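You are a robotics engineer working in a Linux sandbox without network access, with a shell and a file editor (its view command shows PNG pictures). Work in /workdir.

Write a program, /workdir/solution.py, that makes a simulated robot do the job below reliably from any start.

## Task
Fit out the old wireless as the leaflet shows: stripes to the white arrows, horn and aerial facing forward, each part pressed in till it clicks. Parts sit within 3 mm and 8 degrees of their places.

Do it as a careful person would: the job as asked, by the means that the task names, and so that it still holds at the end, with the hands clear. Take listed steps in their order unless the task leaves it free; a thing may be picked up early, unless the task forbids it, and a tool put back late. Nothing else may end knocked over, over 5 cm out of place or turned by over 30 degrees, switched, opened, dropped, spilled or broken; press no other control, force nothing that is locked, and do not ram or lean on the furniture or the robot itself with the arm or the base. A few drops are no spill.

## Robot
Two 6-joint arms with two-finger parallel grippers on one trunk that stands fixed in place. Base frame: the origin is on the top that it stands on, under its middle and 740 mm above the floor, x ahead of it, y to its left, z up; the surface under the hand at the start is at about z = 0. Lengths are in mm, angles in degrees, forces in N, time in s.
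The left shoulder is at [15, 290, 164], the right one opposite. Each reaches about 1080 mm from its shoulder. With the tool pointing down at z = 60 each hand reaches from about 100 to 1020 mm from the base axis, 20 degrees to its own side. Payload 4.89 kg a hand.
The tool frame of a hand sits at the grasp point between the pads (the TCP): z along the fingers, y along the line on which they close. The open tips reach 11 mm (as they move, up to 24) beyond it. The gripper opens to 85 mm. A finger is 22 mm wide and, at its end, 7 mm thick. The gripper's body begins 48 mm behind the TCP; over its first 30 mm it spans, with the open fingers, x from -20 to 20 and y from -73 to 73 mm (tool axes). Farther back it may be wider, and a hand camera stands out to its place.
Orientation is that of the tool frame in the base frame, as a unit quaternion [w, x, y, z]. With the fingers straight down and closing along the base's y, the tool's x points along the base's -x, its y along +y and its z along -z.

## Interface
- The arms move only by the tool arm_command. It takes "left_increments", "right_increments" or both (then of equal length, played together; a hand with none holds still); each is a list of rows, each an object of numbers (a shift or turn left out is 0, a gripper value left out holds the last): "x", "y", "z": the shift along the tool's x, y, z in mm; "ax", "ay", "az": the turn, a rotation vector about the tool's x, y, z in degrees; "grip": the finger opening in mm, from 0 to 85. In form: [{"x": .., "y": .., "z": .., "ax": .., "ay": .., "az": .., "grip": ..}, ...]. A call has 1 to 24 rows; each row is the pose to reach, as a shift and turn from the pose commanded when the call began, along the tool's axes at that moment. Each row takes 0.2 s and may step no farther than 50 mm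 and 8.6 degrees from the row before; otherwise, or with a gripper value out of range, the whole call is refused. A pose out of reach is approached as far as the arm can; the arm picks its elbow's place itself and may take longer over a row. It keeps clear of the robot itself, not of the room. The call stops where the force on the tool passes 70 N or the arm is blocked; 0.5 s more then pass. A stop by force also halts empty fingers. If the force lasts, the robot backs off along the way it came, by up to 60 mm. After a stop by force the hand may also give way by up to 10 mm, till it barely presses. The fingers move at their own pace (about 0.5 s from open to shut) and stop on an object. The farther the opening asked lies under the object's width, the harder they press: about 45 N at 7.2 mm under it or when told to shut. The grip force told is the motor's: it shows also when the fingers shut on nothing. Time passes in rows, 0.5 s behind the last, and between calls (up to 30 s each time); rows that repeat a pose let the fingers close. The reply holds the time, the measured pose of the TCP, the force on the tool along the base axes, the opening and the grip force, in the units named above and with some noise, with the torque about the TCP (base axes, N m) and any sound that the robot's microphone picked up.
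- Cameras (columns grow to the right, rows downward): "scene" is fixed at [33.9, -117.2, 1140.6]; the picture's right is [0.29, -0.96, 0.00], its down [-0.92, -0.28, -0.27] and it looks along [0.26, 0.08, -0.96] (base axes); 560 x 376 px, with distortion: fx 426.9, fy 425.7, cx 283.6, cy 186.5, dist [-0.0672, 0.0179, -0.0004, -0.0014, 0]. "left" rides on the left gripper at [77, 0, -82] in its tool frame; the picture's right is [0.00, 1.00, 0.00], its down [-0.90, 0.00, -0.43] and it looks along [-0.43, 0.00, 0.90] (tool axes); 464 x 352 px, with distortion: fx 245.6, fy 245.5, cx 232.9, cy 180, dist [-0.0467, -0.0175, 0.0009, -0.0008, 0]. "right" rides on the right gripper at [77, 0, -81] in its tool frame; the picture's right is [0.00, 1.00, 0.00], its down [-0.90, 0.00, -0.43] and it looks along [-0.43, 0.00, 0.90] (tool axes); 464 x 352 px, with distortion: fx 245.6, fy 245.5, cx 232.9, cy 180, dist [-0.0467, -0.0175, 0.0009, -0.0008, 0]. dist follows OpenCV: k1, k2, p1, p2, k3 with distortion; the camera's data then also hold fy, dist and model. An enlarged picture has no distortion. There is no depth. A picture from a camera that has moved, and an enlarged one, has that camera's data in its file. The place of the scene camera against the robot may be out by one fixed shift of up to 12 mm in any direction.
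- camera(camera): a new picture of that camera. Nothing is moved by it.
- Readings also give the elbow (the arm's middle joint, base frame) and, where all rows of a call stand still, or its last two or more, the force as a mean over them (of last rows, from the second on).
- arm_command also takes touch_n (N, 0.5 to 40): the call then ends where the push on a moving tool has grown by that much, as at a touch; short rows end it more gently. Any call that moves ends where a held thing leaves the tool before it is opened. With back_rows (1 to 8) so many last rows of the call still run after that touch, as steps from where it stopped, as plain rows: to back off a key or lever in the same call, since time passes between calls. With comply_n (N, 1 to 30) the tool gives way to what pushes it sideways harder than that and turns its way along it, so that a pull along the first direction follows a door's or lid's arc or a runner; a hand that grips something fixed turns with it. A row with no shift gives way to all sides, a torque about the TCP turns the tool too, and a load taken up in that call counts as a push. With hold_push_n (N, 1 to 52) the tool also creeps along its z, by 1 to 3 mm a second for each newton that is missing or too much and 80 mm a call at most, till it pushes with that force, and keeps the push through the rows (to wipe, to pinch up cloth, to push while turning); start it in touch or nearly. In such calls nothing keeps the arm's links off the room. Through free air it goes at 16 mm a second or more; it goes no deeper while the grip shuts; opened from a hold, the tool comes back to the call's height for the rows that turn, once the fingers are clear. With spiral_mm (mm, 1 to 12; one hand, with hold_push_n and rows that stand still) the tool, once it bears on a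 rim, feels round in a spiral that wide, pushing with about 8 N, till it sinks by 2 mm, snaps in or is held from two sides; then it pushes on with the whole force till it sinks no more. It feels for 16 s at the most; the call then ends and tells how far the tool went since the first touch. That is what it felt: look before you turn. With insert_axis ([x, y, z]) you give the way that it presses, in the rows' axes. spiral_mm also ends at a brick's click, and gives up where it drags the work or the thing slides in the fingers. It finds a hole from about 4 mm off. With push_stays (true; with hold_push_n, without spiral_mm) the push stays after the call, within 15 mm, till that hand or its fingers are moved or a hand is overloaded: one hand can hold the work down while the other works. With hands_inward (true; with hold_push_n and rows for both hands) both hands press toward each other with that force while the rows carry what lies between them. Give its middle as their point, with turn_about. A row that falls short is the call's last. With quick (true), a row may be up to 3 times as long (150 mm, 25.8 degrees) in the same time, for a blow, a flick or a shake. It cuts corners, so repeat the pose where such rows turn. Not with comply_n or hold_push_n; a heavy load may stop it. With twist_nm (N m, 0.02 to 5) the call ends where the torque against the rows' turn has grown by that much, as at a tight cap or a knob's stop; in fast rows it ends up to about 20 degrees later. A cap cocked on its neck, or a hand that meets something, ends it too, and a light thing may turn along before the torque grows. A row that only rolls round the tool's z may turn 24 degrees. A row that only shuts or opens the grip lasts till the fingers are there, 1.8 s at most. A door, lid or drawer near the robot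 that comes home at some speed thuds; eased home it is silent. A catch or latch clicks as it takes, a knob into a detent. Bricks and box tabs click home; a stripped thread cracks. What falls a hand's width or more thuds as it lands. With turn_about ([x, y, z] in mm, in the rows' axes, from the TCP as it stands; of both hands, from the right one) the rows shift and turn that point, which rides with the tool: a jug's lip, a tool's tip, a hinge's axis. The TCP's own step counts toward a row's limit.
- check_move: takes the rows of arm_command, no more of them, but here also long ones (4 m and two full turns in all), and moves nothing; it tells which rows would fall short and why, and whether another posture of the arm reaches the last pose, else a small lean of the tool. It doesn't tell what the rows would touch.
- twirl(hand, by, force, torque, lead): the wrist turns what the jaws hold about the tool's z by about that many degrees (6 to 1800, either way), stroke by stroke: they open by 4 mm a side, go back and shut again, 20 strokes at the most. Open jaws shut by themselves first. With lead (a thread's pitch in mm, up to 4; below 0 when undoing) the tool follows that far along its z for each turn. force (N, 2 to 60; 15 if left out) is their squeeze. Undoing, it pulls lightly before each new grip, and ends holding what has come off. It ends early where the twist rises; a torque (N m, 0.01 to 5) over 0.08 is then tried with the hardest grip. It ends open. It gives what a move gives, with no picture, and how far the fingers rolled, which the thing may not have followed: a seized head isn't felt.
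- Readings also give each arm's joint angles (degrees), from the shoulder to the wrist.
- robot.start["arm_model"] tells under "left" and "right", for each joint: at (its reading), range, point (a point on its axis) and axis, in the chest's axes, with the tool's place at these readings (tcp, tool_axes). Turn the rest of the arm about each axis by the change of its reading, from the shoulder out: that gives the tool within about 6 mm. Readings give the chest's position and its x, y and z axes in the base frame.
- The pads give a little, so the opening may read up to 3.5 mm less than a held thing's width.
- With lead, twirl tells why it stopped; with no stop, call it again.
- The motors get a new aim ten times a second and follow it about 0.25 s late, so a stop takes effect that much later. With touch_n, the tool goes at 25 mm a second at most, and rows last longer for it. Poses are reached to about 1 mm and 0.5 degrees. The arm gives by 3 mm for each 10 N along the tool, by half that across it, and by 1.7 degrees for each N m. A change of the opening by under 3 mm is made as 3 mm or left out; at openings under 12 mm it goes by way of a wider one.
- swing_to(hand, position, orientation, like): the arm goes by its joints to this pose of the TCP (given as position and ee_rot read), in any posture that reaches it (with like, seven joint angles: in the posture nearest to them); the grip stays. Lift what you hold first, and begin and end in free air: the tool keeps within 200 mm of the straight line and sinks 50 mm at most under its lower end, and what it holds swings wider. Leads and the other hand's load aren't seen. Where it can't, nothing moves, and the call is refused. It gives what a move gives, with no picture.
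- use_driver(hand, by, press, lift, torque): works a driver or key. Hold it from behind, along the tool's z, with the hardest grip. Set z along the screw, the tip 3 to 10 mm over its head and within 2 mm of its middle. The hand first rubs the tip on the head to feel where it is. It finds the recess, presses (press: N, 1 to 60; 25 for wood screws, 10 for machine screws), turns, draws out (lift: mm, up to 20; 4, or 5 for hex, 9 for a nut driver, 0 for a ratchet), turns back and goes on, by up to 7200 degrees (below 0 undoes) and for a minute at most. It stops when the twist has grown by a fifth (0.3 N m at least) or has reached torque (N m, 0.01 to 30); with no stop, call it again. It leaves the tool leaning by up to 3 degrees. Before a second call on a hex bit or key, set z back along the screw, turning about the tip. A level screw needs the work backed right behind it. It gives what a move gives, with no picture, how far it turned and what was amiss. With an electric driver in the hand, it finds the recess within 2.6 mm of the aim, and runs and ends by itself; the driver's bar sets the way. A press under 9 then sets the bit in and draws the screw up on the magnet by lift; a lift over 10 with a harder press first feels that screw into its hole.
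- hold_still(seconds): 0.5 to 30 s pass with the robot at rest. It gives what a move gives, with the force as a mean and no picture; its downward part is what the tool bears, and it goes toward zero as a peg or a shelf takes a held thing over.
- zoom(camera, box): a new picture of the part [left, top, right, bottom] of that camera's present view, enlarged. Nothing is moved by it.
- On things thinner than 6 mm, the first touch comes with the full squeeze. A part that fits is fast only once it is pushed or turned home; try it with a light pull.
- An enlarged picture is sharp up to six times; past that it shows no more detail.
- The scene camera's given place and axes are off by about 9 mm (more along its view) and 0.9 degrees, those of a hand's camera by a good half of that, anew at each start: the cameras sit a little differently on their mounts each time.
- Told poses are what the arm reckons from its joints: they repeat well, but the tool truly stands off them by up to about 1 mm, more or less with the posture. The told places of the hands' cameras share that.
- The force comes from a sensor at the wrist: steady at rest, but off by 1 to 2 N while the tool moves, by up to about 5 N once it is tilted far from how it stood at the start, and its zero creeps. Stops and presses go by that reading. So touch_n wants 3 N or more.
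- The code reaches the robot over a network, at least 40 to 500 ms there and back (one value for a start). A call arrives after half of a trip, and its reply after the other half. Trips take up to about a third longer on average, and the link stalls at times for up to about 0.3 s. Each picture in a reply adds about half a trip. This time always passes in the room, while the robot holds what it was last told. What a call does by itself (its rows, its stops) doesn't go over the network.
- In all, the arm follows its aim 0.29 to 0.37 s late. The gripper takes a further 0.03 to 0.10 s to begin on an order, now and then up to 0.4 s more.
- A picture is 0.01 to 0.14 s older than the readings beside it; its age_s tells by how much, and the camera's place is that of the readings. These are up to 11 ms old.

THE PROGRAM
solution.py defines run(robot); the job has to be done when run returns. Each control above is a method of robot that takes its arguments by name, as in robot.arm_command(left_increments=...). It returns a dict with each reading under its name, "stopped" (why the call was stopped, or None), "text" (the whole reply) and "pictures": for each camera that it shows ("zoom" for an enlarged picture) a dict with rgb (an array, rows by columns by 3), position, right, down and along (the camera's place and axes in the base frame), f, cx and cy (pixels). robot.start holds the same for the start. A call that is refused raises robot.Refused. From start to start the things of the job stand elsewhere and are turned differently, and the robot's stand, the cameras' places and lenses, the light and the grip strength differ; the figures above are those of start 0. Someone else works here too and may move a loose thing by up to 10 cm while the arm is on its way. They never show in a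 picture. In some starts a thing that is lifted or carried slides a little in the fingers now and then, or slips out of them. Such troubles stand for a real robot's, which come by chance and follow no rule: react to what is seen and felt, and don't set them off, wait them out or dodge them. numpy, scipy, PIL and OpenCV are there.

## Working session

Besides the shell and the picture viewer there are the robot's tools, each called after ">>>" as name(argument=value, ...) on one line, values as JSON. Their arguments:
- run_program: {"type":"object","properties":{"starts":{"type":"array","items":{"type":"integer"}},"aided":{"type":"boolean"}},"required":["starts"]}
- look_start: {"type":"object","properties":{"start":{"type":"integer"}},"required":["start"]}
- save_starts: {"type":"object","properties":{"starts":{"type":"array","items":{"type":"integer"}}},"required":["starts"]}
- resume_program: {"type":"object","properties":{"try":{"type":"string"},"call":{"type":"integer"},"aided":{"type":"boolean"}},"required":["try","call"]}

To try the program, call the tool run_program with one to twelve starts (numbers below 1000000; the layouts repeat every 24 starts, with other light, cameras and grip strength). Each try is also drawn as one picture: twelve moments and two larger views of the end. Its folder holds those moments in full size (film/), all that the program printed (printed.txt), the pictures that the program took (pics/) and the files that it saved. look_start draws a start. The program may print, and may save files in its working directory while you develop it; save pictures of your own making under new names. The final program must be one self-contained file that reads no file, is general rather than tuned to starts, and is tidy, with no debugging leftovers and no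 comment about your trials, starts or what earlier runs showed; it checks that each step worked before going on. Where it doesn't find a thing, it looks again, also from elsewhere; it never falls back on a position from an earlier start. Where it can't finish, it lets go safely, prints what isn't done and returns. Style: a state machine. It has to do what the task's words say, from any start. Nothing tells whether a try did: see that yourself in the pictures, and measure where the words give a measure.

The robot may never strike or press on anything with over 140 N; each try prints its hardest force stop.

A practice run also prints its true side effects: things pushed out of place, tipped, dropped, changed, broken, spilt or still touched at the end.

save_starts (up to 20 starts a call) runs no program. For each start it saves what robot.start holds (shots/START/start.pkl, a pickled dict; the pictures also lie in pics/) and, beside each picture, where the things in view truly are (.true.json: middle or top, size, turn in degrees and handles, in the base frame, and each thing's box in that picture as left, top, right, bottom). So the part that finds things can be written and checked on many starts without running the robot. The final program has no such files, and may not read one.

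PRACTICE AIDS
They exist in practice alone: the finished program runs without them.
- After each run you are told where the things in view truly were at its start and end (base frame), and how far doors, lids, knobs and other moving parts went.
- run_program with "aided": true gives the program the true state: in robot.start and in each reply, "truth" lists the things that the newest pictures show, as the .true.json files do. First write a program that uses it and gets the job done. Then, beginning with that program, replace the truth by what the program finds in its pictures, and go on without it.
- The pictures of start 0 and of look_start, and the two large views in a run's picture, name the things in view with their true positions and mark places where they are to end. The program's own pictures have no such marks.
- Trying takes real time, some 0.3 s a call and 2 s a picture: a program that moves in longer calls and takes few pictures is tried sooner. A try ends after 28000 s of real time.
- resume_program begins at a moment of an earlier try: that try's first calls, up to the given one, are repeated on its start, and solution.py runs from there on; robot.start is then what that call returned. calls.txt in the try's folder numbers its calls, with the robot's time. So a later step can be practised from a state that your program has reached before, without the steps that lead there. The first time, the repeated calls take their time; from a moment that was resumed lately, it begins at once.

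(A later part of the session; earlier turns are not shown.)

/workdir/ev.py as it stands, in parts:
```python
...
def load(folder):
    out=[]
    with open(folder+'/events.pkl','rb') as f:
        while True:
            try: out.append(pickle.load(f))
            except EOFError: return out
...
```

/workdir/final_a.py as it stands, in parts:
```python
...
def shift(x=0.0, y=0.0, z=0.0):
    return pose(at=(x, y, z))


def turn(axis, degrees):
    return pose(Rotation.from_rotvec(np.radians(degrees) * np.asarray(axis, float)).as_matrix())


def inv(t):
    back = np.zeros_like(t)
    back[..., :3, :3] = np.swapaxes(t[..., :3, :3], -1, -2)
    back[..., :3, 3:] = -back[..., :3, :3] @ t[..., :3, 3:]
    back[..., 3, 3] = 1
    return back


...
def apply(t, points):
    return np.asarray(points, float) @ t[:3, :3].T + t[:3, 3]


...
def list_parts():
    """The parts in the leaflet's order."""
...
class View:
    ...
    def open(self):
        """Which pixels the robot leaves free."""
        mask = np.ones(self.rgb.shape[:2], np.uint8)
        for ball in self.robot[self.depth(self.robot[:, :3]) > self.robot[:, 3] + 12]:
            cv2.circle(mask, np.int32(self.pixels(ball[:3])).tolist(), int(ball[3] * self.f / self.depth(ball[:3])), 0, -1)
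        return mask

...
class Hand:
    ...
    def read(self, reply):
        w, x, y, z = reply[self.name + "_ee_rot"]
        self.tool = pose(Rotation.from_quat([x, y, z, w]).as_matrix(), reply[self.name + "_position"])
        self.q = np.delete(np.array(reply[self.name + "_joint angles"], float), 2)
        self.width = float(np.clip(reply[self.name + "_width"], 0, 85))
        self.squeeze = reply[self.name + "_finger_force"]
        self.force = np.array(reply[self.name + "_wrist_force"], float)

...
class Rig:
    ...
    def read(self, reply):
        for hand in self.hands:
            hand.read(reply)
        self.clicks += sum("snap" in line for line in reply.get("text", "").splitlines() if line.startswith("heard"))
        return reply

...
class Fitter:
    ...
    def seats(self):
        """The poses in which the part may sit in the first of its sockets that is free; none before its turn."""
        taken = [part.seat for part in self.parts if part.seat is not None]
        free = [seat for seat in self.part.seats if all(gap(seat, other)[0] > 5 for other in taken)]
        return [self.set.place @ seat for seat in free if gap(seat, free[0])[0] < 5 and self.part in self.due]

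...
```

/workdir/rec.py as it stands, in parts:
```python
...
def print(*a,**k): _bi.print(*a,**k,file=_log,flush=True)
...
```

View /workdir/runs/025_start57/film.png

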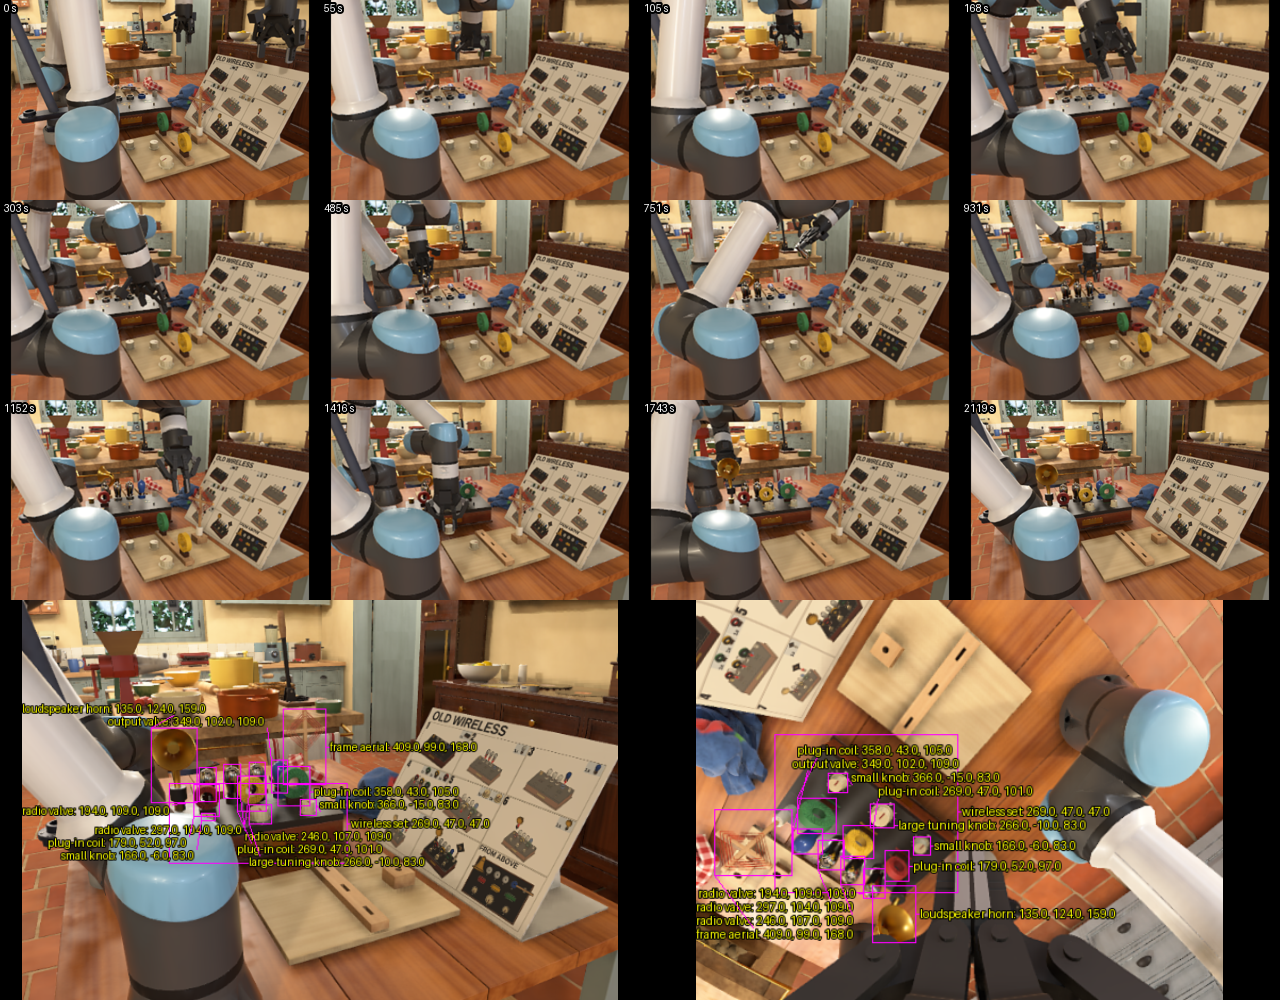

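>>> run_program(starts=[58,59,61,65,66,67,69,70], aided=false)

```text
start 58: the program ran to its end; ended at 1748 s after 876 calls; force stops 0; side effects: none; picture: runs/026_start58/film.png
truly, at the start (base frame, mm): wireless set middle [324.0, 60.0, 47.0], turned -93.0 degrees; radio valve middle [397.0, 312.0, 28.0], turned -29.0 degrees; radio valve middle [388.0, 457.0, 28.0], turned 147.0 degrees; output valve middle [534.0, 282.0, 16.0], turned 137.0 degrees; plug-in coil middle [330.0, -250.0, 51.0], turned -90.0 degrees; plug-in coil middle [330.0, -325.0, 55.0], turned -90.0 degrees; plug-in coil middle [330.0, -175.0, 58.0], turned -90.0 degrees; small knob middle [217.0, -164.0, 23.0], turned 63.0 degrees; large tuning knob middle [262.0, -375.0, 20.0], turned -11.0 degrees; small knob middle [277.0, -262.0, 23.0], turned -51.0 degrees; loudspeaker horn middle [258.0, 448.0, 51.0], turned 169.0 degrees; frame aerial middle [430.0, -250.0, 110.0], turned -70.0 degrees; leaflet middle [597.0, -223.0, 133.0], turned -91.0 degrees; blue t-shirt middle [602.0, 95.0, 32.0], its own corners (two of the hem, then the upper outer ends) [[681.0, 100.0, 1.0], [609.0, 91.0, 1.0], [553.0, 194.0, 1.0], [657.0, 19.0, 1.0]], the middle of its top edge [518.0, 118.0, 5.0], 20% lying open; coil board middle [330.0, -250.0, 18.0], turned -90.0 degrees
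truly, at the end (base frame, mm): wireless set middle [324.0, 60.0, 47.0], turned -93.0 degrees; radio valve middle [383.0, 83.0, 109.0], turned -93.0 degrees; radio valve middle [386.0, 135.0, 109.0], turned -92.0 degrees; radio valve middle [381.0, 31.0, 109.0], turned -92.0 degrees; output valve middle [378.0, -21.0, 109.0], turned -93.0 degrees; plug-in coil middle [328.0, 150.0, 97.0], turned 87.0 degrees; plug-in coil middle [324.0, 60.0, 101.0], turned 86.0 degrees; plug-in coil middle [319.0, -30.0, 105.0], turned 86.0 degrees; small knob middle [261.0, -37.0, 83.0], turned -93.0 degrees; large tuning knob middle [266.0, 63.0, 83.0], turned -92.0 degrees; small knob middle [271.0, 163.0, 83.0], turned -92.0 degrees; loudspeaker horn middle [401.0, 194.0, 159.0], turned -93.0 degrees; frame aerial middle [375.0, -81.0, 168.0], turned -93.0 degrees
radio valve: it had to be pushed clear first
The wireless is fitted out.

start 59: the program ran to its end; ended at 1547 s after 844 calls; force stops 0; side effects: none; picture: runs/026_start59/film.png
truly, at the start (base frame, mm): wireless set middle [283.0, 20.0, 47.0], turned 3.0 degrees; radio valve middle [499.0, 348.0, 15.0], turned -15.0 degrees; radio valve middle [355.0, 370.0, 63.0], turned -110.0 degrees; radio valve middle [295.0, 299.0, 27.0], turned 123.0 degrees; output valve middle [536.0, 218.0, 16.0], turned 150.0 degrees; plug-in coil middle [278.0, -359.0, 20.0], turned -50.0 degrees; plug-in coil middle [330.0, -375.0, 55.0], turned -90.0 degrees; plug-in coil middle [330.0, -225.0, 58.0], turned -90.0 degrees; small knob middle [273.0, -198.0, 23.0], turned 46.0 degrees; large tuning knob middle [197.0, -362.0, 23.0], turned 157.0 degrees; small knob middle [240.0, -300.0, 23.0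], turned -90.0 degrees; loudspeaker horn middle [236.0, 381.0, 51.0], turned 8.0 degrees; frame aerial middle [430.0, -300.0, 110.0], turned -70.0 degrees; blue t-shirt middle [602.0, 46.0, 32.0], its own corners (two of the hem, then the upper outer ends) [[681.0, 50.0, 1.0], [609.0, 42.0, 1.0], [553.0, 144.0, 1.0], [657.0, -31.0, 1.0]], the middle of its top edge [518.0, 68.0, 5.0], 20% lying open; leaflet middle [605.0, -333.0, 133.0], turned -90.0 degrees; coil board middle [330.0, -300.0, 18.0], turned -90.0 degrees
truly, at the end (base frame, mm): wireless set middle [283.0, 19.0, 47.0], turned 3.0 degrees; radio valve middle [254.0, 76.0, 109.0], turned 4.0 degrees; radio valve middle [306.0, 79.0, 109.0], turned 3.0 degrees; radio valve middle [202.0, 74.0, 109.0], turned 3.0 degrees; output valve middle [358.0, 81.0, 109.0], turned 4.0 degrees; plug-in coil middle [193.0, 15.0, 97.0], turned 2.0 degrees; plug-in coil middle [283.0, 19.0, 101.0], turned 2.0 degrees; plug-in coil middle [373.0, 23.0, 105.0], turned 3.0 degrees; small knob middle [385.0, -34.0, 83.0], turned 2.0 degrees; large tuning knob middle [285.0, -38.0, 83.0], turned 4.0 degrees; small knob middle [185.0, -43.0, 83.0], turned 2.0 degrees; loudspeaker horn middle [142.0, 83.0, 159.0], turned 3.0 degrees; frame aerial middle [418.0, 84.0, 168.0], turned 3.0 degrees
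The wireless is fitted out.

start 61: the program ran to its end; ended at 1395 s after 816 calls; force stops 0; side effects: none; picture: runs/026_start61/film.png
truly, at the start (base frame, mm): wireless set middle [293.0, -29.0, 47.0], turned -85.0 degrees; radio valve middle [427.0, 237.0, 63.0], turned -65.0 degrees; radio valve middle [501.0, 315.0, 16.0], turned 0.0 degrees; plug-in coil middle [264.0, -406.0, 20.0], turned 97.0 degrees; plug-in coil middle [330.0, -425.0, 55.0], turned -90.0 degrees; plug-in coil middle [330.0, -275.0, 58.0], turned -90.0 degrees; small knob middle [425.0, -265.0, 23.0], turned 45.0 degrees; large tuning knob middle [180.0, -373.0, 19.0], turned 159.0 degrees; small knob middle [264.0, -257.0, 23.0], turned -35.0 degrees; frame aerial middle [430.0, -350.0, 110.0], turned -70.0 degrees; blue t-shirt middle [602.0, -4.0, 32.0], its own corners (two of the hem, then the upper outer ends) [[681.0, 0.0, 1.0], [609.0, -8.0, 1.0], [553.0, 94.0, 1.0], [657.0, -81.0, 1.0]], the middle of its top edge [518.0, 18.0, 5.0], 20% lying open; leaflet middle [597.0, -354.0, 133.0], turned -90.0 degrees; coil board middle [330.0, -350.0, 18.0], turned -90.0 degrees
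truly, at the end (base frame, mm): wireless set middle [292.0, -29.0, 47.0], turned -85.0 degrees; radio valve middle [348.0, 1.0, 109.0], turned -85.0 degrees; radio valve middle [352.0, -50.0, 109.0], turned -86.0 degrees; radio valve middle [344.0, 53.0, 109.0], turned -85.0 degrees; output valve middle [357.0, -102.0, 109.0], turned -83.0 degrees; plug-in coil middle [285.0, 60.0, 97.0], turned -85.0 degrees; plug-in coil middle [292.0, -29.0, 101.0], turned -86.0 degrees; plug-in coil middle [300.0, -119.0, 105.0], turned -86.0 degrees; small knob middle [226.0, 65.0, 83.0], turned -85.0 degrees; large tuning knob middle [235.0, -34.0, 83.0], turned -85.0 degrees; small knob middle [243.0, -134.0, 83.0], turned -87.0 degrees; loudspeaker horn middle [351.0, 114.0, 159.0], turned -85.0 degrees; frame aerial middle [362.0, -162.0, 168.0], turned -85.0 degrees
radio valve: it had to be pushed clear first
The wireless is fitted out.

start 65: the program ran to its end; ended at 1344 s after 814 calls; force stops 0; side effects: none; picture: runs/026_start65/film.png
truly, at the start (base frame, mm): wireless set middle [303.0, -24.0, 47.0], turned -93.0 degrees; radio valve middle [551.0, 159.0, 16.0], turned -57.0 degrees; radio valve middle [293.0, 379.0, 27.0], turned 149.0 degrees; radio valve middle [364.0, 326.0, 40.0], turned -97.0 degrees; output valve middle [348.0, 189.0, 27.0], turned -114.0 degrees; plug-in coil middle [204.0, -276.0, 20.0], turned -1.0 degrees; plug-in coil middle [318.0, -424.0, 55.0], turned -93.0 degrees; plug-in coil middle [325.0, -274.0, 58.0], turned -93.0 degrees; small knob middle [395.0, -242.0, 23.0], turned -46.0 degrees; large tuning knob middle [465.0, -252.0, 23.0], turned -93.0 degrees; loudspeaker horn middle [152.0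, 256.0, 39.0], turned -75.0 degrees; frame aerial middle [421.0, -354.0, 110.0], turned -73.0 degrees; leaflet middle [600.0, -365.0, 133.0], turned -90.0 degrees; blue t-shirt middle [602.0, -4.0, 32.0], its own corners (two of the hem, then the upper outer ends) [[681.0, 0.0, 1.0], [609.0, -8.0, 1.0], [553.0, 94.0, 1.0], [657.0, -81.0, 1.0]], the middle of its top edge [518.0, 18.0, 5.0], 20% lying open; coil board middle [322.0, -349.0, 18.0], turned -93.0 degrees
truly, at the end (base frame, mm): wireless set middle [303.0, -23.0, 47.0], turned -93.0 degrees; radio valve middle [360.0, -53.0, 109.0], turned -93.0 degrees; radio valve middle [363.0, -1.0, 109.0], turned -93.0 degrees; radio valve middle [366.0, 51.0, 109.0], turned -94.0 degrees; output valve middle [357.0, -105.0, 109.0], turned -93.0 degrees; plug-in coil middle [308.0, 66.0, 97.0], turned -93.0 degrees; plug-in coil middle [303.0, -23.0, 101.0], turned 87.0 degrees; plug-in coil middle [298.0, -113.0, 105.0], turned -94.0 degrees; small knob middle [251.0, 80.0, 83.0], turned -94.0 degrees; large tuning knob middle [245.0, -20.0, 83.0], turned -94.0 degrees; small knob middle [239.0, -120.0, 83.0], turned -93.0 degrees; loudspeaker horn middle [381.0, 110.0, 159.0], turned -96.0 degrees; frame aerial middle [353.0, -164.0, 168.0], turned -95.0 degrees
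large knob: it is no longer where it was
large knob: it had to be pushed clear first
The wireless is fitted out.

start 66: the program ran to its end; ended at 1488 s after 772 calls; force stops 0; side effects: none; picture: runs/026_start66/film.png
truly, at the start (base frame, mm): wireless set middle [268.0, 65.0, 47.0], turned 93.0 degrees; radio valve middle [460.0, 310.0, 28.0], turned -85.0 degrees; radio valve middle [304.0, 439.0, 27.0], turned 166.0 degrees; output valve middle [370.0, 356.0, 63.0], turned -118.0 degrees; plug-in coil middle [415.0, -155.0, 20.0], turned -161.0 degrees; plug-in coil middle [330.0, -325.0, 55.0], turned -90.0 degrees; plug-in coil middle [330.0, -175.0, 58.0], turned -90.0 degrees; small knob middle [258.0, -172.0, 23.0], turned 65.0 degrees; large tuning knob middle [240.0, -374.0, 20.0], turned -44.0 degrees; small knob middle [207.0, -250.0, 23.0], turned 47.0 degrees; loudspeaker horn middle [211.0, 374.0, 53.0], turned -77.0 degrees; frame aerial middle [430.0, -250.0, 110.0], turned -70.0 degrees; blue t-shirt middle [602.0, 95.0, 32.0], its own corners (two of the hem, then the upper outer ends) [[681.0, 100.0, 1.0], [609.0, 91.0, 1.0], [553.0, 194.0, 1.0], [657.0, 19.0, 1.0]], the middle of its top edge [518.0, 118.0, 5.0], 20% lying open; leaflet middle [585.0, -235.0, 133.0], turned -89.0 degrees; valve board middle [344.0, 395.0, 18.0], turned -88.0 degrees; checked napkin middle [548.0, 484.0, 25.0], its own corners [[570.0, 481.0, 12.0], [570.0, 369.0, 4.0], [550.0, 597.0, 32.0], [583.0, 545.0, 0.0]], 19% lying open
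truly, at the end (base frame, mm): wireless set middle [267.0, 64.0, 47.0], turned 92.0 degrees; radio valve middle [208.0, 88.0, 109.0], turned 91.0 degrees; radio valve middle [210.0, 36.0, 109.0], turned 92.0 degrees; radio valve middle [212.0, -16.0, 109.0], turned 91.0 degrees; output valve middle [206.0, 139.0, 109.0], turned 93.0 degrees; plug-in coil middle [270.0, -26.0, 97.0], turned -88.0 degrees; plug-in coil middle [267.0, 64.0, 101.0], turned 93.0 degrees; plug-in coil middle [264.0, 154.0, 105.0], turned -87.0 degrees; small knob middle [321.0, 166.0, 83.0], turned 93.0 degrees; large tuning knob middle [325.0, 66.0, 83.0], turned 91.0 degrees; small knob middle [329.0, -34.0, 83.0], turned 94.0 degrees; loudspeaker horn middle [202.0, -77.0, 159.0], turned 93.0 degrees; frame aerial middle [204.0, 199.0, 168.0], turned 92.0 degrees
large knob: it had to be laid down to be taken anew
The wireless is fitted out.

start 67: the program ran to its end; ended at 2604 s after 1596 calls; force stops 0; side effects: none; picture: runs/026_start67/film.png
truly, at the start (base frame, mm): wireless set middle [260.0, -20.0, 47.0], turned 20.0 degrees; radio valve middle [531.0, 283.0, 16.0], turned -149.0 degrees; radio valve middle [315.0, 356.0, 27.0], turned 153.0 degrees; radio valve middle [494.0, 345.0, 15.0], turned -13.0 degrees; output valve middle [331.0, 188.0, 28.0], turned -108.0 degrees; plug-in coil middle [457.0, -236.0, 20.0], turned -17.0 degrees; plug-in coil middle [330.0, -425.0, 55.0], turned -90.0 degrees; plug-in coil middle [330.0, -275.0, 58.0], turned -90.0 degrees; small knob middle [206.0, -247.0, 23.0], turned -9.0 degrees; large tuning knob middle [195.0, -360.0, 23.0], turned 90.0 degrees; small knob middle [269.0, -285.0, 23.0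], turned -112.0 degrees; loudspeaker horn middle [227.0, 307.0, 51.0], turned -97.0 degrees; frame aerial middle [430.0, -350.0, 110.0], turned -70.0 degrees; leaflet middle [600.0, -365.0, 133.0], turned -90.0 degrees; blue t-shirt middle [602.0, -4.0, 32.0], its own corners (two of the hem, then the upper outer ends) [[681.0, 0.0, 1.0], [609.0, -8.0, 1.0], [553.0, 94.0, 1.0], [657.0, -81.0, 1.0]], the middle of its top edge [518.0, 18.0, 5.0], 20% lying open; coil board middle [330.0, -350.0, 18.0], turned -90.0 degrees
truly, at the end (base frame, mm): wireless set middle [260.0, -20.0, 47.0], turned 20.0 degrees; radio valve middle [265.0, 43.0, 109.0], turned 20.0 degrees; radio valve middle [167.0, 8.0, 109.0], turned 20.0 degrees; radio valve middle [216.0, 26.0, 109.0], turned 20.0 degrees; output valve middle [314.0, 61.0, 109.0], turned 20.0 degrees; plug-in coil middle [176.0, -50.0, 97.0], turned -161.0 degrees; plug-in coil middle [260.0, -20.0, 101.0], turned 20.0 degrees; plug-in coil middle [345.0, 10.0, 105.0], turned -159.0 degrees; small knob middle [374.0, -41.0, 83.0], turned 18.0 degrees; large tuning knob middle [280.0, -75.0, 83.0], turned 19.0 degrees; small knob middle [186.0, -108.0, 83.0], turned 20.0 degrees; loudspeaker horn middle [107.0, -1.0, 159.0], turned 20.0 degrees; frame aerial middle [371.0, 81.0, 168.0], turned 21.0 degrees
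radio valve: it had to be pushed clear first
radio valve: it had to be pushed clear first
radio valve: it is not to be seen
radio valve: it had to be pushed clear first
radio valve: the fingers did not get hold of it
The wireless is fitted out.

start 69: the program ran to its end; ended at 1686 s after 968 calls; force stops 0; side effects: none; picture: runs/026_start69/film.png
truly, at the start (base frame, mm): wireless set middle [287.0, -8.0, 47.0], turned 9.0 degrees; radio valve middle [524.0, 246.0, 16.0], turned 100.0 degrees; radio valve middle [400.0, 435.0, 27.0], turned 108.0 degrees; radio valve middle [201.0, 354.0, 27.0], turned -30.0 degrees; output valve middle [358.0, 242.0, 27.0], turned -120.0 degrees; plug-in coil middle [240.0, -229.0, 20.0], turned 107.0 degrees; plug-in coil middle [317.0, -386.0, 55.0], turned -89.0 degrees; plug-in coil middle [315.0, -236.0, 58.0], turned -89.0 degrees; small knob middle [367.0, -228.0, 23.0], turned 93.0 degrees; large tuning knob middle [182.0, -411.0, 23.0], turned -34.0 degrees; small knob middle [205.0, -289.0, 23.0], turned -115.0 degrees; loudspeaker horn middle [174.0, 259.0, 39.0], turned -135.0 degrees; frame aerial middle [416.0, -310.0, 110.0], turned -69.0 degrees; leaflet middle [596.0, -309.0, 133.0], turned -88.0 degrees; blue t-shirt middle [602.0, 46.0, 32.0], its own corners (two of the hem, then the upper outer ends) [[681.0, 50.0, 1.0], [609.0, 42.0, 1.0], [553.0, 144.0, 1.0], [657.0, -31.0, 1.0]], the middle of its top edge [518.0, 68.0, 5.0], 20% lying open; coil board middle [316.0, -311.0, 18.0], turned -89.0 degrees
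truly, at the end (base frame, mm): wireless set middle [287.0, -8.0, 47.0], turned 9.0 degrees; radio valve middle [201.0, 38.0, 109.0], turned 9.0 degrees; radio valve middle [252.0, 46.0, 109.0], turned 7.0 degrees; radio valve middle [303.0, 54.0, 109.0], turned 9.0 degrees; output valve middle [355.0, 62.0, 109.0], turned 7.0 degrees; plug-in coil middle [198.0, -21.0, 97.0], turned 8.0 degrees; plug-in coil middle [287.0, -8.0, 101.0], turned 8.0 degrees; plug-in coil middle [376.0, 6.0, 105.0], turned 8.0 degrees; small knob middle [394.0, -49.0, 83.0], turned 9.0 degrees; large tuning knob middle [296.0, -65.0, 83.0], turned 8.0 degrees; small knob middle [197.0, -80.0, 83.0], turned 8.0 degrees; loudspeaker horn middle [140.0, 40.0, 159.0], turned 8.0 degrees; frame aerial middle [414.0, 71.0, 168.0], turned 10.0 degrees
radio valve: there is no free way
red coil: it did not come up with the hand
large knob: it had to be pushed clear first
horn: it did not come up with the hand
horn: it did not go into its socket
The wireless is fitted out.

start 70: the program ran to its end; ended at 1615 s after 957 calls; force stops 0; side effects: none; picture: runs/026_start70/film.png
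truly, at the start (base frame, mm): wireless set middle [249.0, 23.0, 47.0], turned -179.0 degrees; radio valve middle [298.0, 448.0, 27.0], turned -25.0 degrees; radio valve middle [285.0, 322.0, 28.0], turned 120.0 degrees; radio valve middle [595.0, 302.0, 16.0], turned 3.0 degrees; output valve middle [505.0, 379.0, 16.0], turned -29.0 degrees; plug-in coil middle [382.0, -244.0, 31.0], turned -51.0 degrees; plug-in coil middle [330.0, -325.0, 55.0], turned -90.0 degrees; plug-in coil middle [330.0, -175.0, 58.0], turned -90.0 degrees; small knob middle [276.0, -190.0, 23.0], turned 143.0 degrees; large tuning knob middle [260.0, -374.0, 20.0], turned 71.0 degrees; small knob middle [248.0, -136.0, 23.0], turned 94.0 degrees; loudspeaker horn middle [207.0, 436.0, 51.0], turned 178.0 degrees; frame aerial middle [430.0, -250.0, 110.0], turned -70.0 degrees; blue t-shirt middle [602.0, 96.0, 32.0], its own corners (two of the hem, then the upper outer ends) [[681.0, 100.0, 1.0], [609.0, 92.0, 1.0], [553.0, 194.0, 1.0], [657.0, 19.0, 1.0]], the middle of its top edge [518.0, 118.0, 5.0], 20% lying open; leaflet middle [600.0, -265.0, 133.0], turned -90.0 degrees
truly, at the end (base frame, mm): wireless set middle [249.0, 24.0, 47.0], turned -179.0 degrees; radio valve middle [276.0, -34.0, 109.0], turned -178.0 degrees; radio valve middle [224.0, -35.0, 109.0], turned -179.0 degrees; radio valve middle [328.0, -32.0, 109.0], turned -179.0 degrees; output valve middle [172.0, -36.0, 109.0], turned -180.0 degrees; plug-in coil middle [339.0, 26.0, 97.0], turned -180.0 degrees; plug-in coil middle [249.0, 24.0, 101.0], turned 1.0 degrees; plug-in coil middle [159.0, 22.0, 105.0], turned 0.0 degrees; small knob middle [348.0, 84.0, 83.0], turned -178.0 degrees; large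 tuning knob middle [248.0, 82.0, 83.0], turned -179.0 degrees; small knob middle [148.0, 80.0, 83.0], turned -180.0 degrees; loudspeaker horn middle [388.0, -43.0, 159.0], turned -179.0 degrees; frame aerial middle [112.0, -37.0, 168.0], turned -179.0 degrees
radio valve: it is no longer where it was
red coil: it had to be pushed clear first
red coil: it had to be pushed clear first
small knob: the fingers did not get hold of it
The wireless is fitted out.
```

```bash
cd /workdir; export OMP_NUM_THREADS=1; cat > chk.py <<'E'
import numpy as np, solution as S
D={49:"329 -40 -92|386 -69 109 -90|391 35 109 -92|389 -17 109 -92|384 -121 109 -92|333 50 97 86|329 -40 101 86|326 -130 105 -94|267 -138 83 -91|271 -38 83 -93|276 62 83 -90|405 94 159 -93|381 -181 168 -93",
50:"318 63 -89|377 38 109 -89|374 142 109 -89|375 90 109 -89|378 -14 109 -90|316 153 97 91|318 63 101 -89|320 -27 105 -89|258 161 83 -89|260 61 83 -88|262 -39 83 -88|385 202 159 -88|379 -74 168 -88",
52:"268 85 166|280 22 109 167|229 35 109 166|330 10 109 167|179 47 109 167|355 63 97 -14|268 85 101 -13|181 106 105 -12|185 165 83 167|282 141 83 167|379 117 83 166|386 -16 159 166|120 61 168 167",
53:"293 -42 90|235 -16 109 89|234 -68 109 89|234 -120 109 89|235 36 109 89|292 -132 97 -91|293 -42 101 -90|293 48 105 -91|350 -142 83 90|351 -42 83 90|351 58 83 89|222 -180 159 91|235 96 168 91",
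54:"262 64 -28|220 152 109 -28|312 103 109 -27|266 127 109 -28|358 79 109 -27|182 106 97 -29|262 64 101 -28|342 22 105 -26|146 59 83 -27|235 13 83 -27|323 -34 83 -29|172 190 159 -26|411 51 168 -27",
55:"267 53 -177|297 -3 109 -177|349 0 109 -176|245 -7 109 -177|193 -10 109 -177|357 58 97 3|267 53 101 4|177 48 105 4|364 117 83 -178|264 111 83 -176|164 105 83 -177|409 -9 159 -177|133 -13 168 -177",
56:"266 -9 -7|247 52 109 -9|195 58 109 -7|298 45 109 -7|350 39 109 -7|176 2 97 173|266 -9 101 -9|355 -20 105 -8|358 -79 83 -7|259 -67 83 -7|159 -55 83 -7|137 77 159 -7|410 32 168 -7",
57:"269 47 -3|194 109 109 -4|297 104 109 -3|246 107 109 -2|349 102 109 -3|179 52 97 176|269 47 101 -4|358 43 105 -3|166 -6 83 -3|266 -10 83 -3|366 -15 83 -4|135 124 159 -6|409 99 168 -2",
58:"324 60 -93|383 83 109 -93|386 135 109 -92|381 31 109 -92|378 -21 109 -93|328 150 97 87|324 60 101 86|319 -30 105 86|261 -37 83 -93|266 63 83 -92|271 163 83 -92|401 194 159 -93|375 -81 168 -93",
59:"283 19 3|254 76 109 4|306 79 109 3|202 74 109 3|358 81 109 4|193 15 97 2|283 19 101 2|373 23 105 3|385 -34 83 2|285 -38 83 4|185 -43 83 2|142 83 159 3|418 84 168 3",
61:"292 -29 -85|348 1 109 -85|352 -50 109 -86|344 53 109 -85|357 -102 109 -83|285 60 97 -85|292 -29 101 -86|300 -119 105 -86|226 65 83 -85|235 -34 83 -85|243 -134 83 -87|351 114 159 -85|362 -162 168 -85",
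65:"303 -23 -93|360 -53 109 -93|363 -1 109 -93|366 51 109 -94|357 -105 109 -93|308 66 97 -93|303 -23 101 87|298 -113 105 -94|251 80 83 -94|245 -20 83 -94|239 -120 83 -93|381 110 159 -96|353 -164 168 -95",
66:"267 64 92|208 88 109 91|210 36 109 92|212 -16 109 91|206 139 109 93|270 -26 97 -88|267 64 101 93|264 154 105 -87|321 166 83 93|325 66 83 91|329 -34 83 94|202 -77 159 93|204 199 168 92",
67:"260 -20 20|265 43 109 20|167 8 109 20|216 26 109 20|314 61 109 20|176 -50 97 -161|260 -20 101 20|345 10 105 -159|374 -41 83 18|280 -75 83 19|186 -108 83 20|107 -1 159 20|371 81 168 21",
69:"287 -8 9|201 38 109 9|252 46 109 7|303 54 109 9|355 62 109 7|198 -21 97 8|287 -8 101 8|376 6 105 8|394 -49 83 9|296 -65 83 8|197 -80 83 8|140 40 159 8|414 71 168 10",
70:"249 24 -179|276 -34 109 -178|224 -35 109 -179|328 -32 109 -179|172 -36 109 -180|339 26 97 -180|249 24 101 1|159 22 105 0|348 84 83 -178|248 82 83 -179|148 80 83 -180|388 -43 159 -179|112 -37 168 -179"}
P=S.list_parts(); names=["radio valve"]*3+["output valve","red coil","yellow coil","green coil","small knob","large knob","small knob","horn","aerial"]
for n,t in D.items():
    r=[np.array(x.split(),float) for x in t.split('|')]; T=S.shift(r[0][0],r[0][1],S.SET_TOP)@S.turn(S.Z,r[0][2]); e=[];a=[];used=set()
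    for nm,v in zip(names,r[1:]):
        p=next(p for p in P if p.name==nm); c=[S.apply(T@s,p.shape.middle) for s in p.seats]; k=int(np.argmin([np.linalg.norm(x-v[:3]) for x in c]))
        used.add(tuple(p.seats[k][:2,3].round())); e.append(np.linalg.norm(c[k]-v[:3])); m=180 if p.kind=='coil' else 360; a.append(abs((v[3]-r[0][2]+m/2)%m-m/2))
    print(n,'sockets',len(used),'max mm %.1f'%max(e),names[int(np.argmax(e))],'| max deg',max(a))
E
python chk.py; grep -n -B8 -A3 "slipped in the fingers" src/i_rig.py; cmp solution.py final_a.py && cmp solution.py runs/026_start70/solution.py && echo "solution.py = tested file"
```

```text
49 sockets 12 max mm 3.1 horn | max deg 2.0
50 sockets 12 max mm 1.3 horn | max deg 1.0
52 sockets 12 max mm 1.9 horn | max deg 2.0
53 sockets 12 max mm 2.8 horn | max deg 1.0
54 sockets 12 max mm 1.5 horn | max deg 2.0
55 sockets 12 max mm 1.6 horn | max deg 1.0
56 sockets 12 max mm 1.8 horn | max deg 2.0
57 sockets 12 max mm 1.7 horn | max deg 3.0
58 sockets 12 max mm 1.7 horn | max deg 1.0
59 sockets 12 max mm 3.0 horn | max deg 1.0
61 sockets 12 max mm 3.0 horn | max deg 2.0
65 sockets 12 max mm 2.7 horn | max deg 3.0
66 sockets 12 max mm 2.0 horn | max deg 2.0
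67 sockets 12 max mm 2.0 horn | max deg 2.0
69 sockets 12 max mm 2.2 horn | max deg 2.0
70 sockets 12 max mm 1.3 horn | max deg 1.0
145-        if gap(hand.tool, goal)[0] > 8:
146-            raise Jam("there is no free way")
147-
148-    def holds(self, hand, site):
149-        return hand.squeeze > 8 and abs(hand.width + 1 - site.width) < 6
150-
151-    def check_load(self, hand):
152-        if hand.load and not self.holds(hand, hand.site):
153:            raise Setback("it has slipped in the fingers")
154-
155-    def look(self, hand, target=None, radius=0.0):
156-        """A picture from the hand's camera as it stands, enlarged to a ball round the target."""
solution.py = tested file
```

View /workdir/runs/026_start67/film.png

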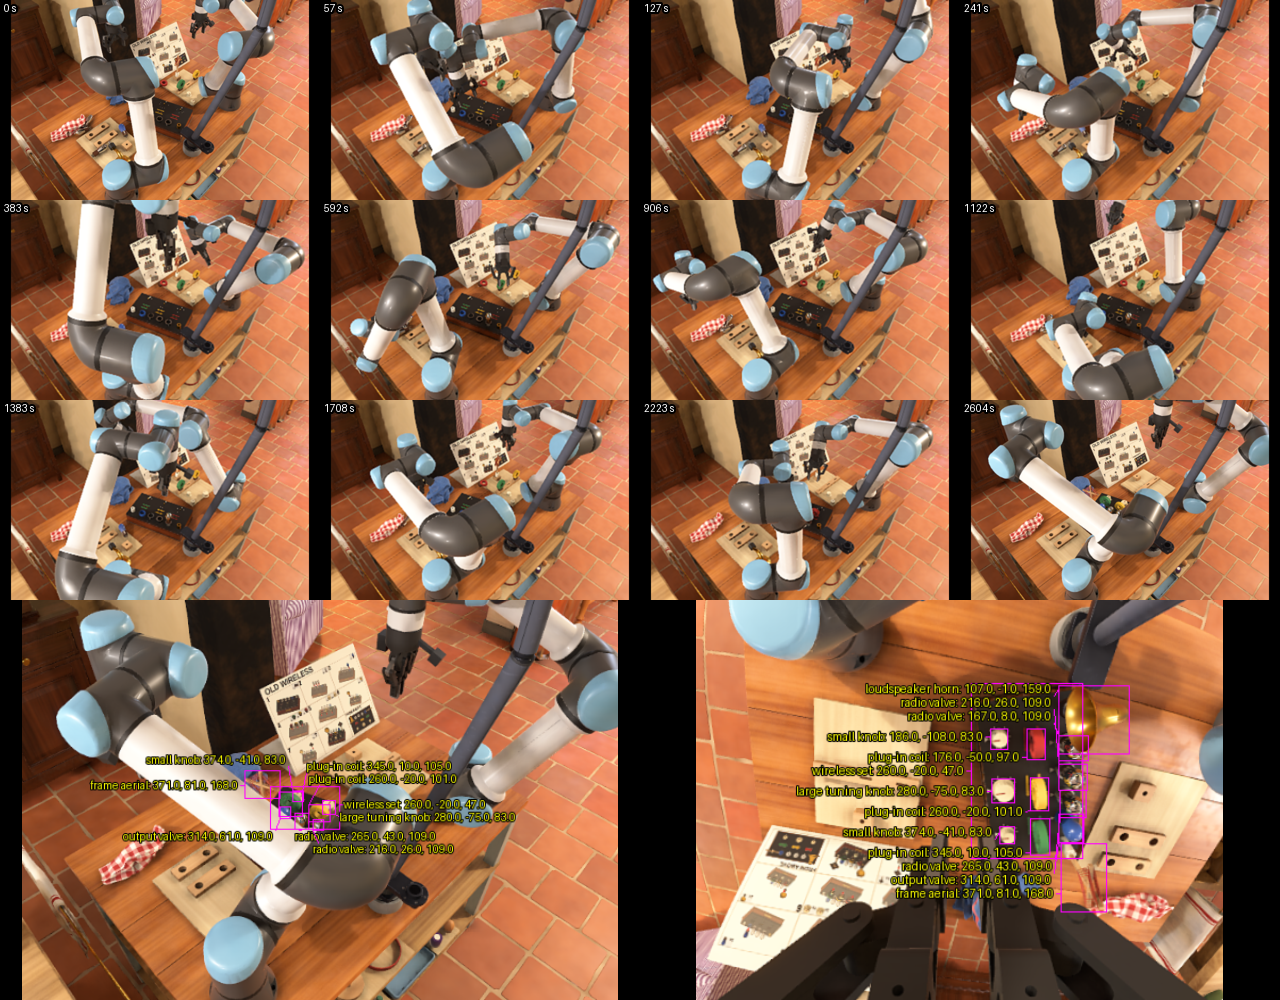

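```bash
cd /workdir; export OMP_NUM_THREADS=1; cat > chk2.py <<'E'
import numpy as np, solution as S
exec(open('chk.py').read().split('\nfor n,t in D')[0])
from scipy.optimize import least_squares
np.set_printoptions(precision=1,suppress=True,linewidth=200)
R=[]
for n,t in D.items():
    r=[np.array(x.split(),float) for x in t.split('|')]; T=S.shift(r[0][0],r[0][1],S.SET_TOP)@S.turn(S.Z,r[0][2]); nom=[]
    for nm,v in zip(names,r[1:]):
        p=next(p for p in P if p.name==nm); c=[S.apply(s,p.shape.middle) for s in p.seats]; nom.append(min(c,key=lambda x:np.linalg.norm(S.apply(T,x)-v[:3])))
    nom=np.array(nom); obs=np.array([v[:3] for v in r[1:]])
    f=lambda x:S.shift(x[0],x[1],S.SET_TOP)@S.turn(S.Z,x[2])
    x=least_squares(lambda x:np.r_[(S.apply(f(x),nom[:10])-obs[:10])[:,:2].ravel(),x[:2]-r[0][:2]],r[0]).x
    res=S.apply(S.inv(f(x)),obs)-nom; R.append(res)
    print(n,'set yaw %.2f (told %d)'%(x[2],r[0][2]),'horn',res[10],'%.1f'%np.linalg.norm(res[10]),'aerial',res[11],'others max %.1f'%np.linalg.norm(res[:10],axis=1).max())
R=np.array(R); print('mean',R.mean(0)[10:],'sd',R.std(0)[10:]); print('horn nominal',nom[10],'seat',next(p for p in P if p.name=='horn').seats[0][:3,3])
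E
python chk2.py; grep -n -i "horn" src/c_models.py src/c_parts.py | cut -c1-220; python - <<'E'
import json,glob
f=sorted(glob.glob('/workdir/shots/0/pics/*scene*.true.json'))[0]
for t in (lambda d: d if isinstance(d,list) else next(v for v in d.values() if isinstance(v,list)))(json.load(open(f))):
    if 'horn' in t['name']: print(t)
E
```

```text
49 set yaw -92.48 (told -92) horn [0.  1.4 0.7] 1.5 aerial [ 0.8 -0.3  0. ] others max 0.8
50 set yaw -88.65 (told -89) horn [-0.2  1.9  0.7] 2.0 aerial [ 0.6 -0.2  0. ] others max 0.8
52 set yaw 166.18 (told 166) horn [-1.   1.3  0.7] 1.8 aerial [ 0.7  0.5 -0. ] others max 0.7
53 set yaw 89.77 (told 90) horn [-0.8  1.7  0.7] 2.0 aerial [0.3 0.2 0. ] others max 0.8
54 set yaw -27.80 (told -28) horn [-0.8  1.2  0.7] 1.6 aerial [0.4 0.1 0. ] others max 0.8
55 set yaw -176.55 (told -177) horn [-0.2  2.   0.7] 2.2 aerial [ 0.5 -0.2  0. ] others max 0.7
56 set yaw -6.92 (told -7) horn [-0.6  1.6  0.7] 1.9 aerial [0.8 0.2 0. ] others max 0.8
57 set yaw -2.70 (told -3) horn [0.3 1.8 0.7] 1.9 aerial [0.2 0.1 0. ] others max 0.8
58 set yaw -92.89 (told -93) horn [-0.2  1.9  0.7] 2.0 aerial [ 0.7  0.1 -0. ] others max 0.7
59 set yaw 2.56 (told 3) horn [-0.2  1.5  0.7] 1.6 aerial [0.6 0.5 0. ] others max 0.9
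61 set yaw -85.17 (told -85) horn [-0.4  2.1  0.7] 2.3 aerial [0.5 0.2 0. ] others max 0.8
65 set yaw -93.36 (told -93) horn [-0.3  1.5  0.7] 1.7 aerial [-0.1 -0.  -0. ] others max 0.8
66 set yaw 92.13 (told 92) horn [-0.9  1.8  0.7] 2.2 aerial [-0.2 -0.1  0. ] others max 0.9
67 set yaw 19.72 (told 20) horn [-0.3  1.3  0.7] 1.5 aerial [ 0.9 -0.2  0. ] others max 0.8
69 set yaw 8.84 (told 9) horn [-0.3  1.1  0.7] 1.3 aerial [0.2 0.  0. ] others max 0.9
70 set yaw -178.82 (told -179) horn [-0.1  1.4  0.7] 1.5 aerial [0.7 0.1 0. ] others max 0.7
mean [[-0.4  1.6  0.7]
 [ 0.5  0.1 -0. ]] sd [[0.3 0.3 0. ]
 [0.3 0.2 0. ]]
horn nominal [-137.5   68.4   86.3] seat [-137.5   58.     2. ]
src/c_models.py:40:def horn_shape():
src/c_parts.py:72:    horn_sites = [Site((0, 0, 32), Z, 32), Site((0, 30, 84), (0, 0.55, 0.83), 18, toll=2.5), Site((0, 37, 104), Z, 21, toll=2.5)]
src/c_parts.py:78:            Part("horn", "horn", horn_shape(), [("black", (0, 0, 32), 13), ("brass", (0, -10, 125), 32)], (Y, X, -X, Z, X + Y, Y - X),
src/c_parts.py:79:                 [shift(-137.5, 58, 2)], 20, horn_sites, [np.eye(4), BELL]),
src/c_parts.py:86:    valves.holes = [("valve", (x, y, 15.5)) for x in (-40, 40) for y in (25, 100)] + [("horn", (50, -85, 16))]
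{'name': 'loudspeaker horn', 'centre': [345.0, 306.0, 34.0], 'size': [84.0, 78.0, 170.0], 'yaw': -89.0, 'tilt': 79, 'foot_top_z': [-37.0, 105.0], 'box': [160, 118, 190, 181]}
```

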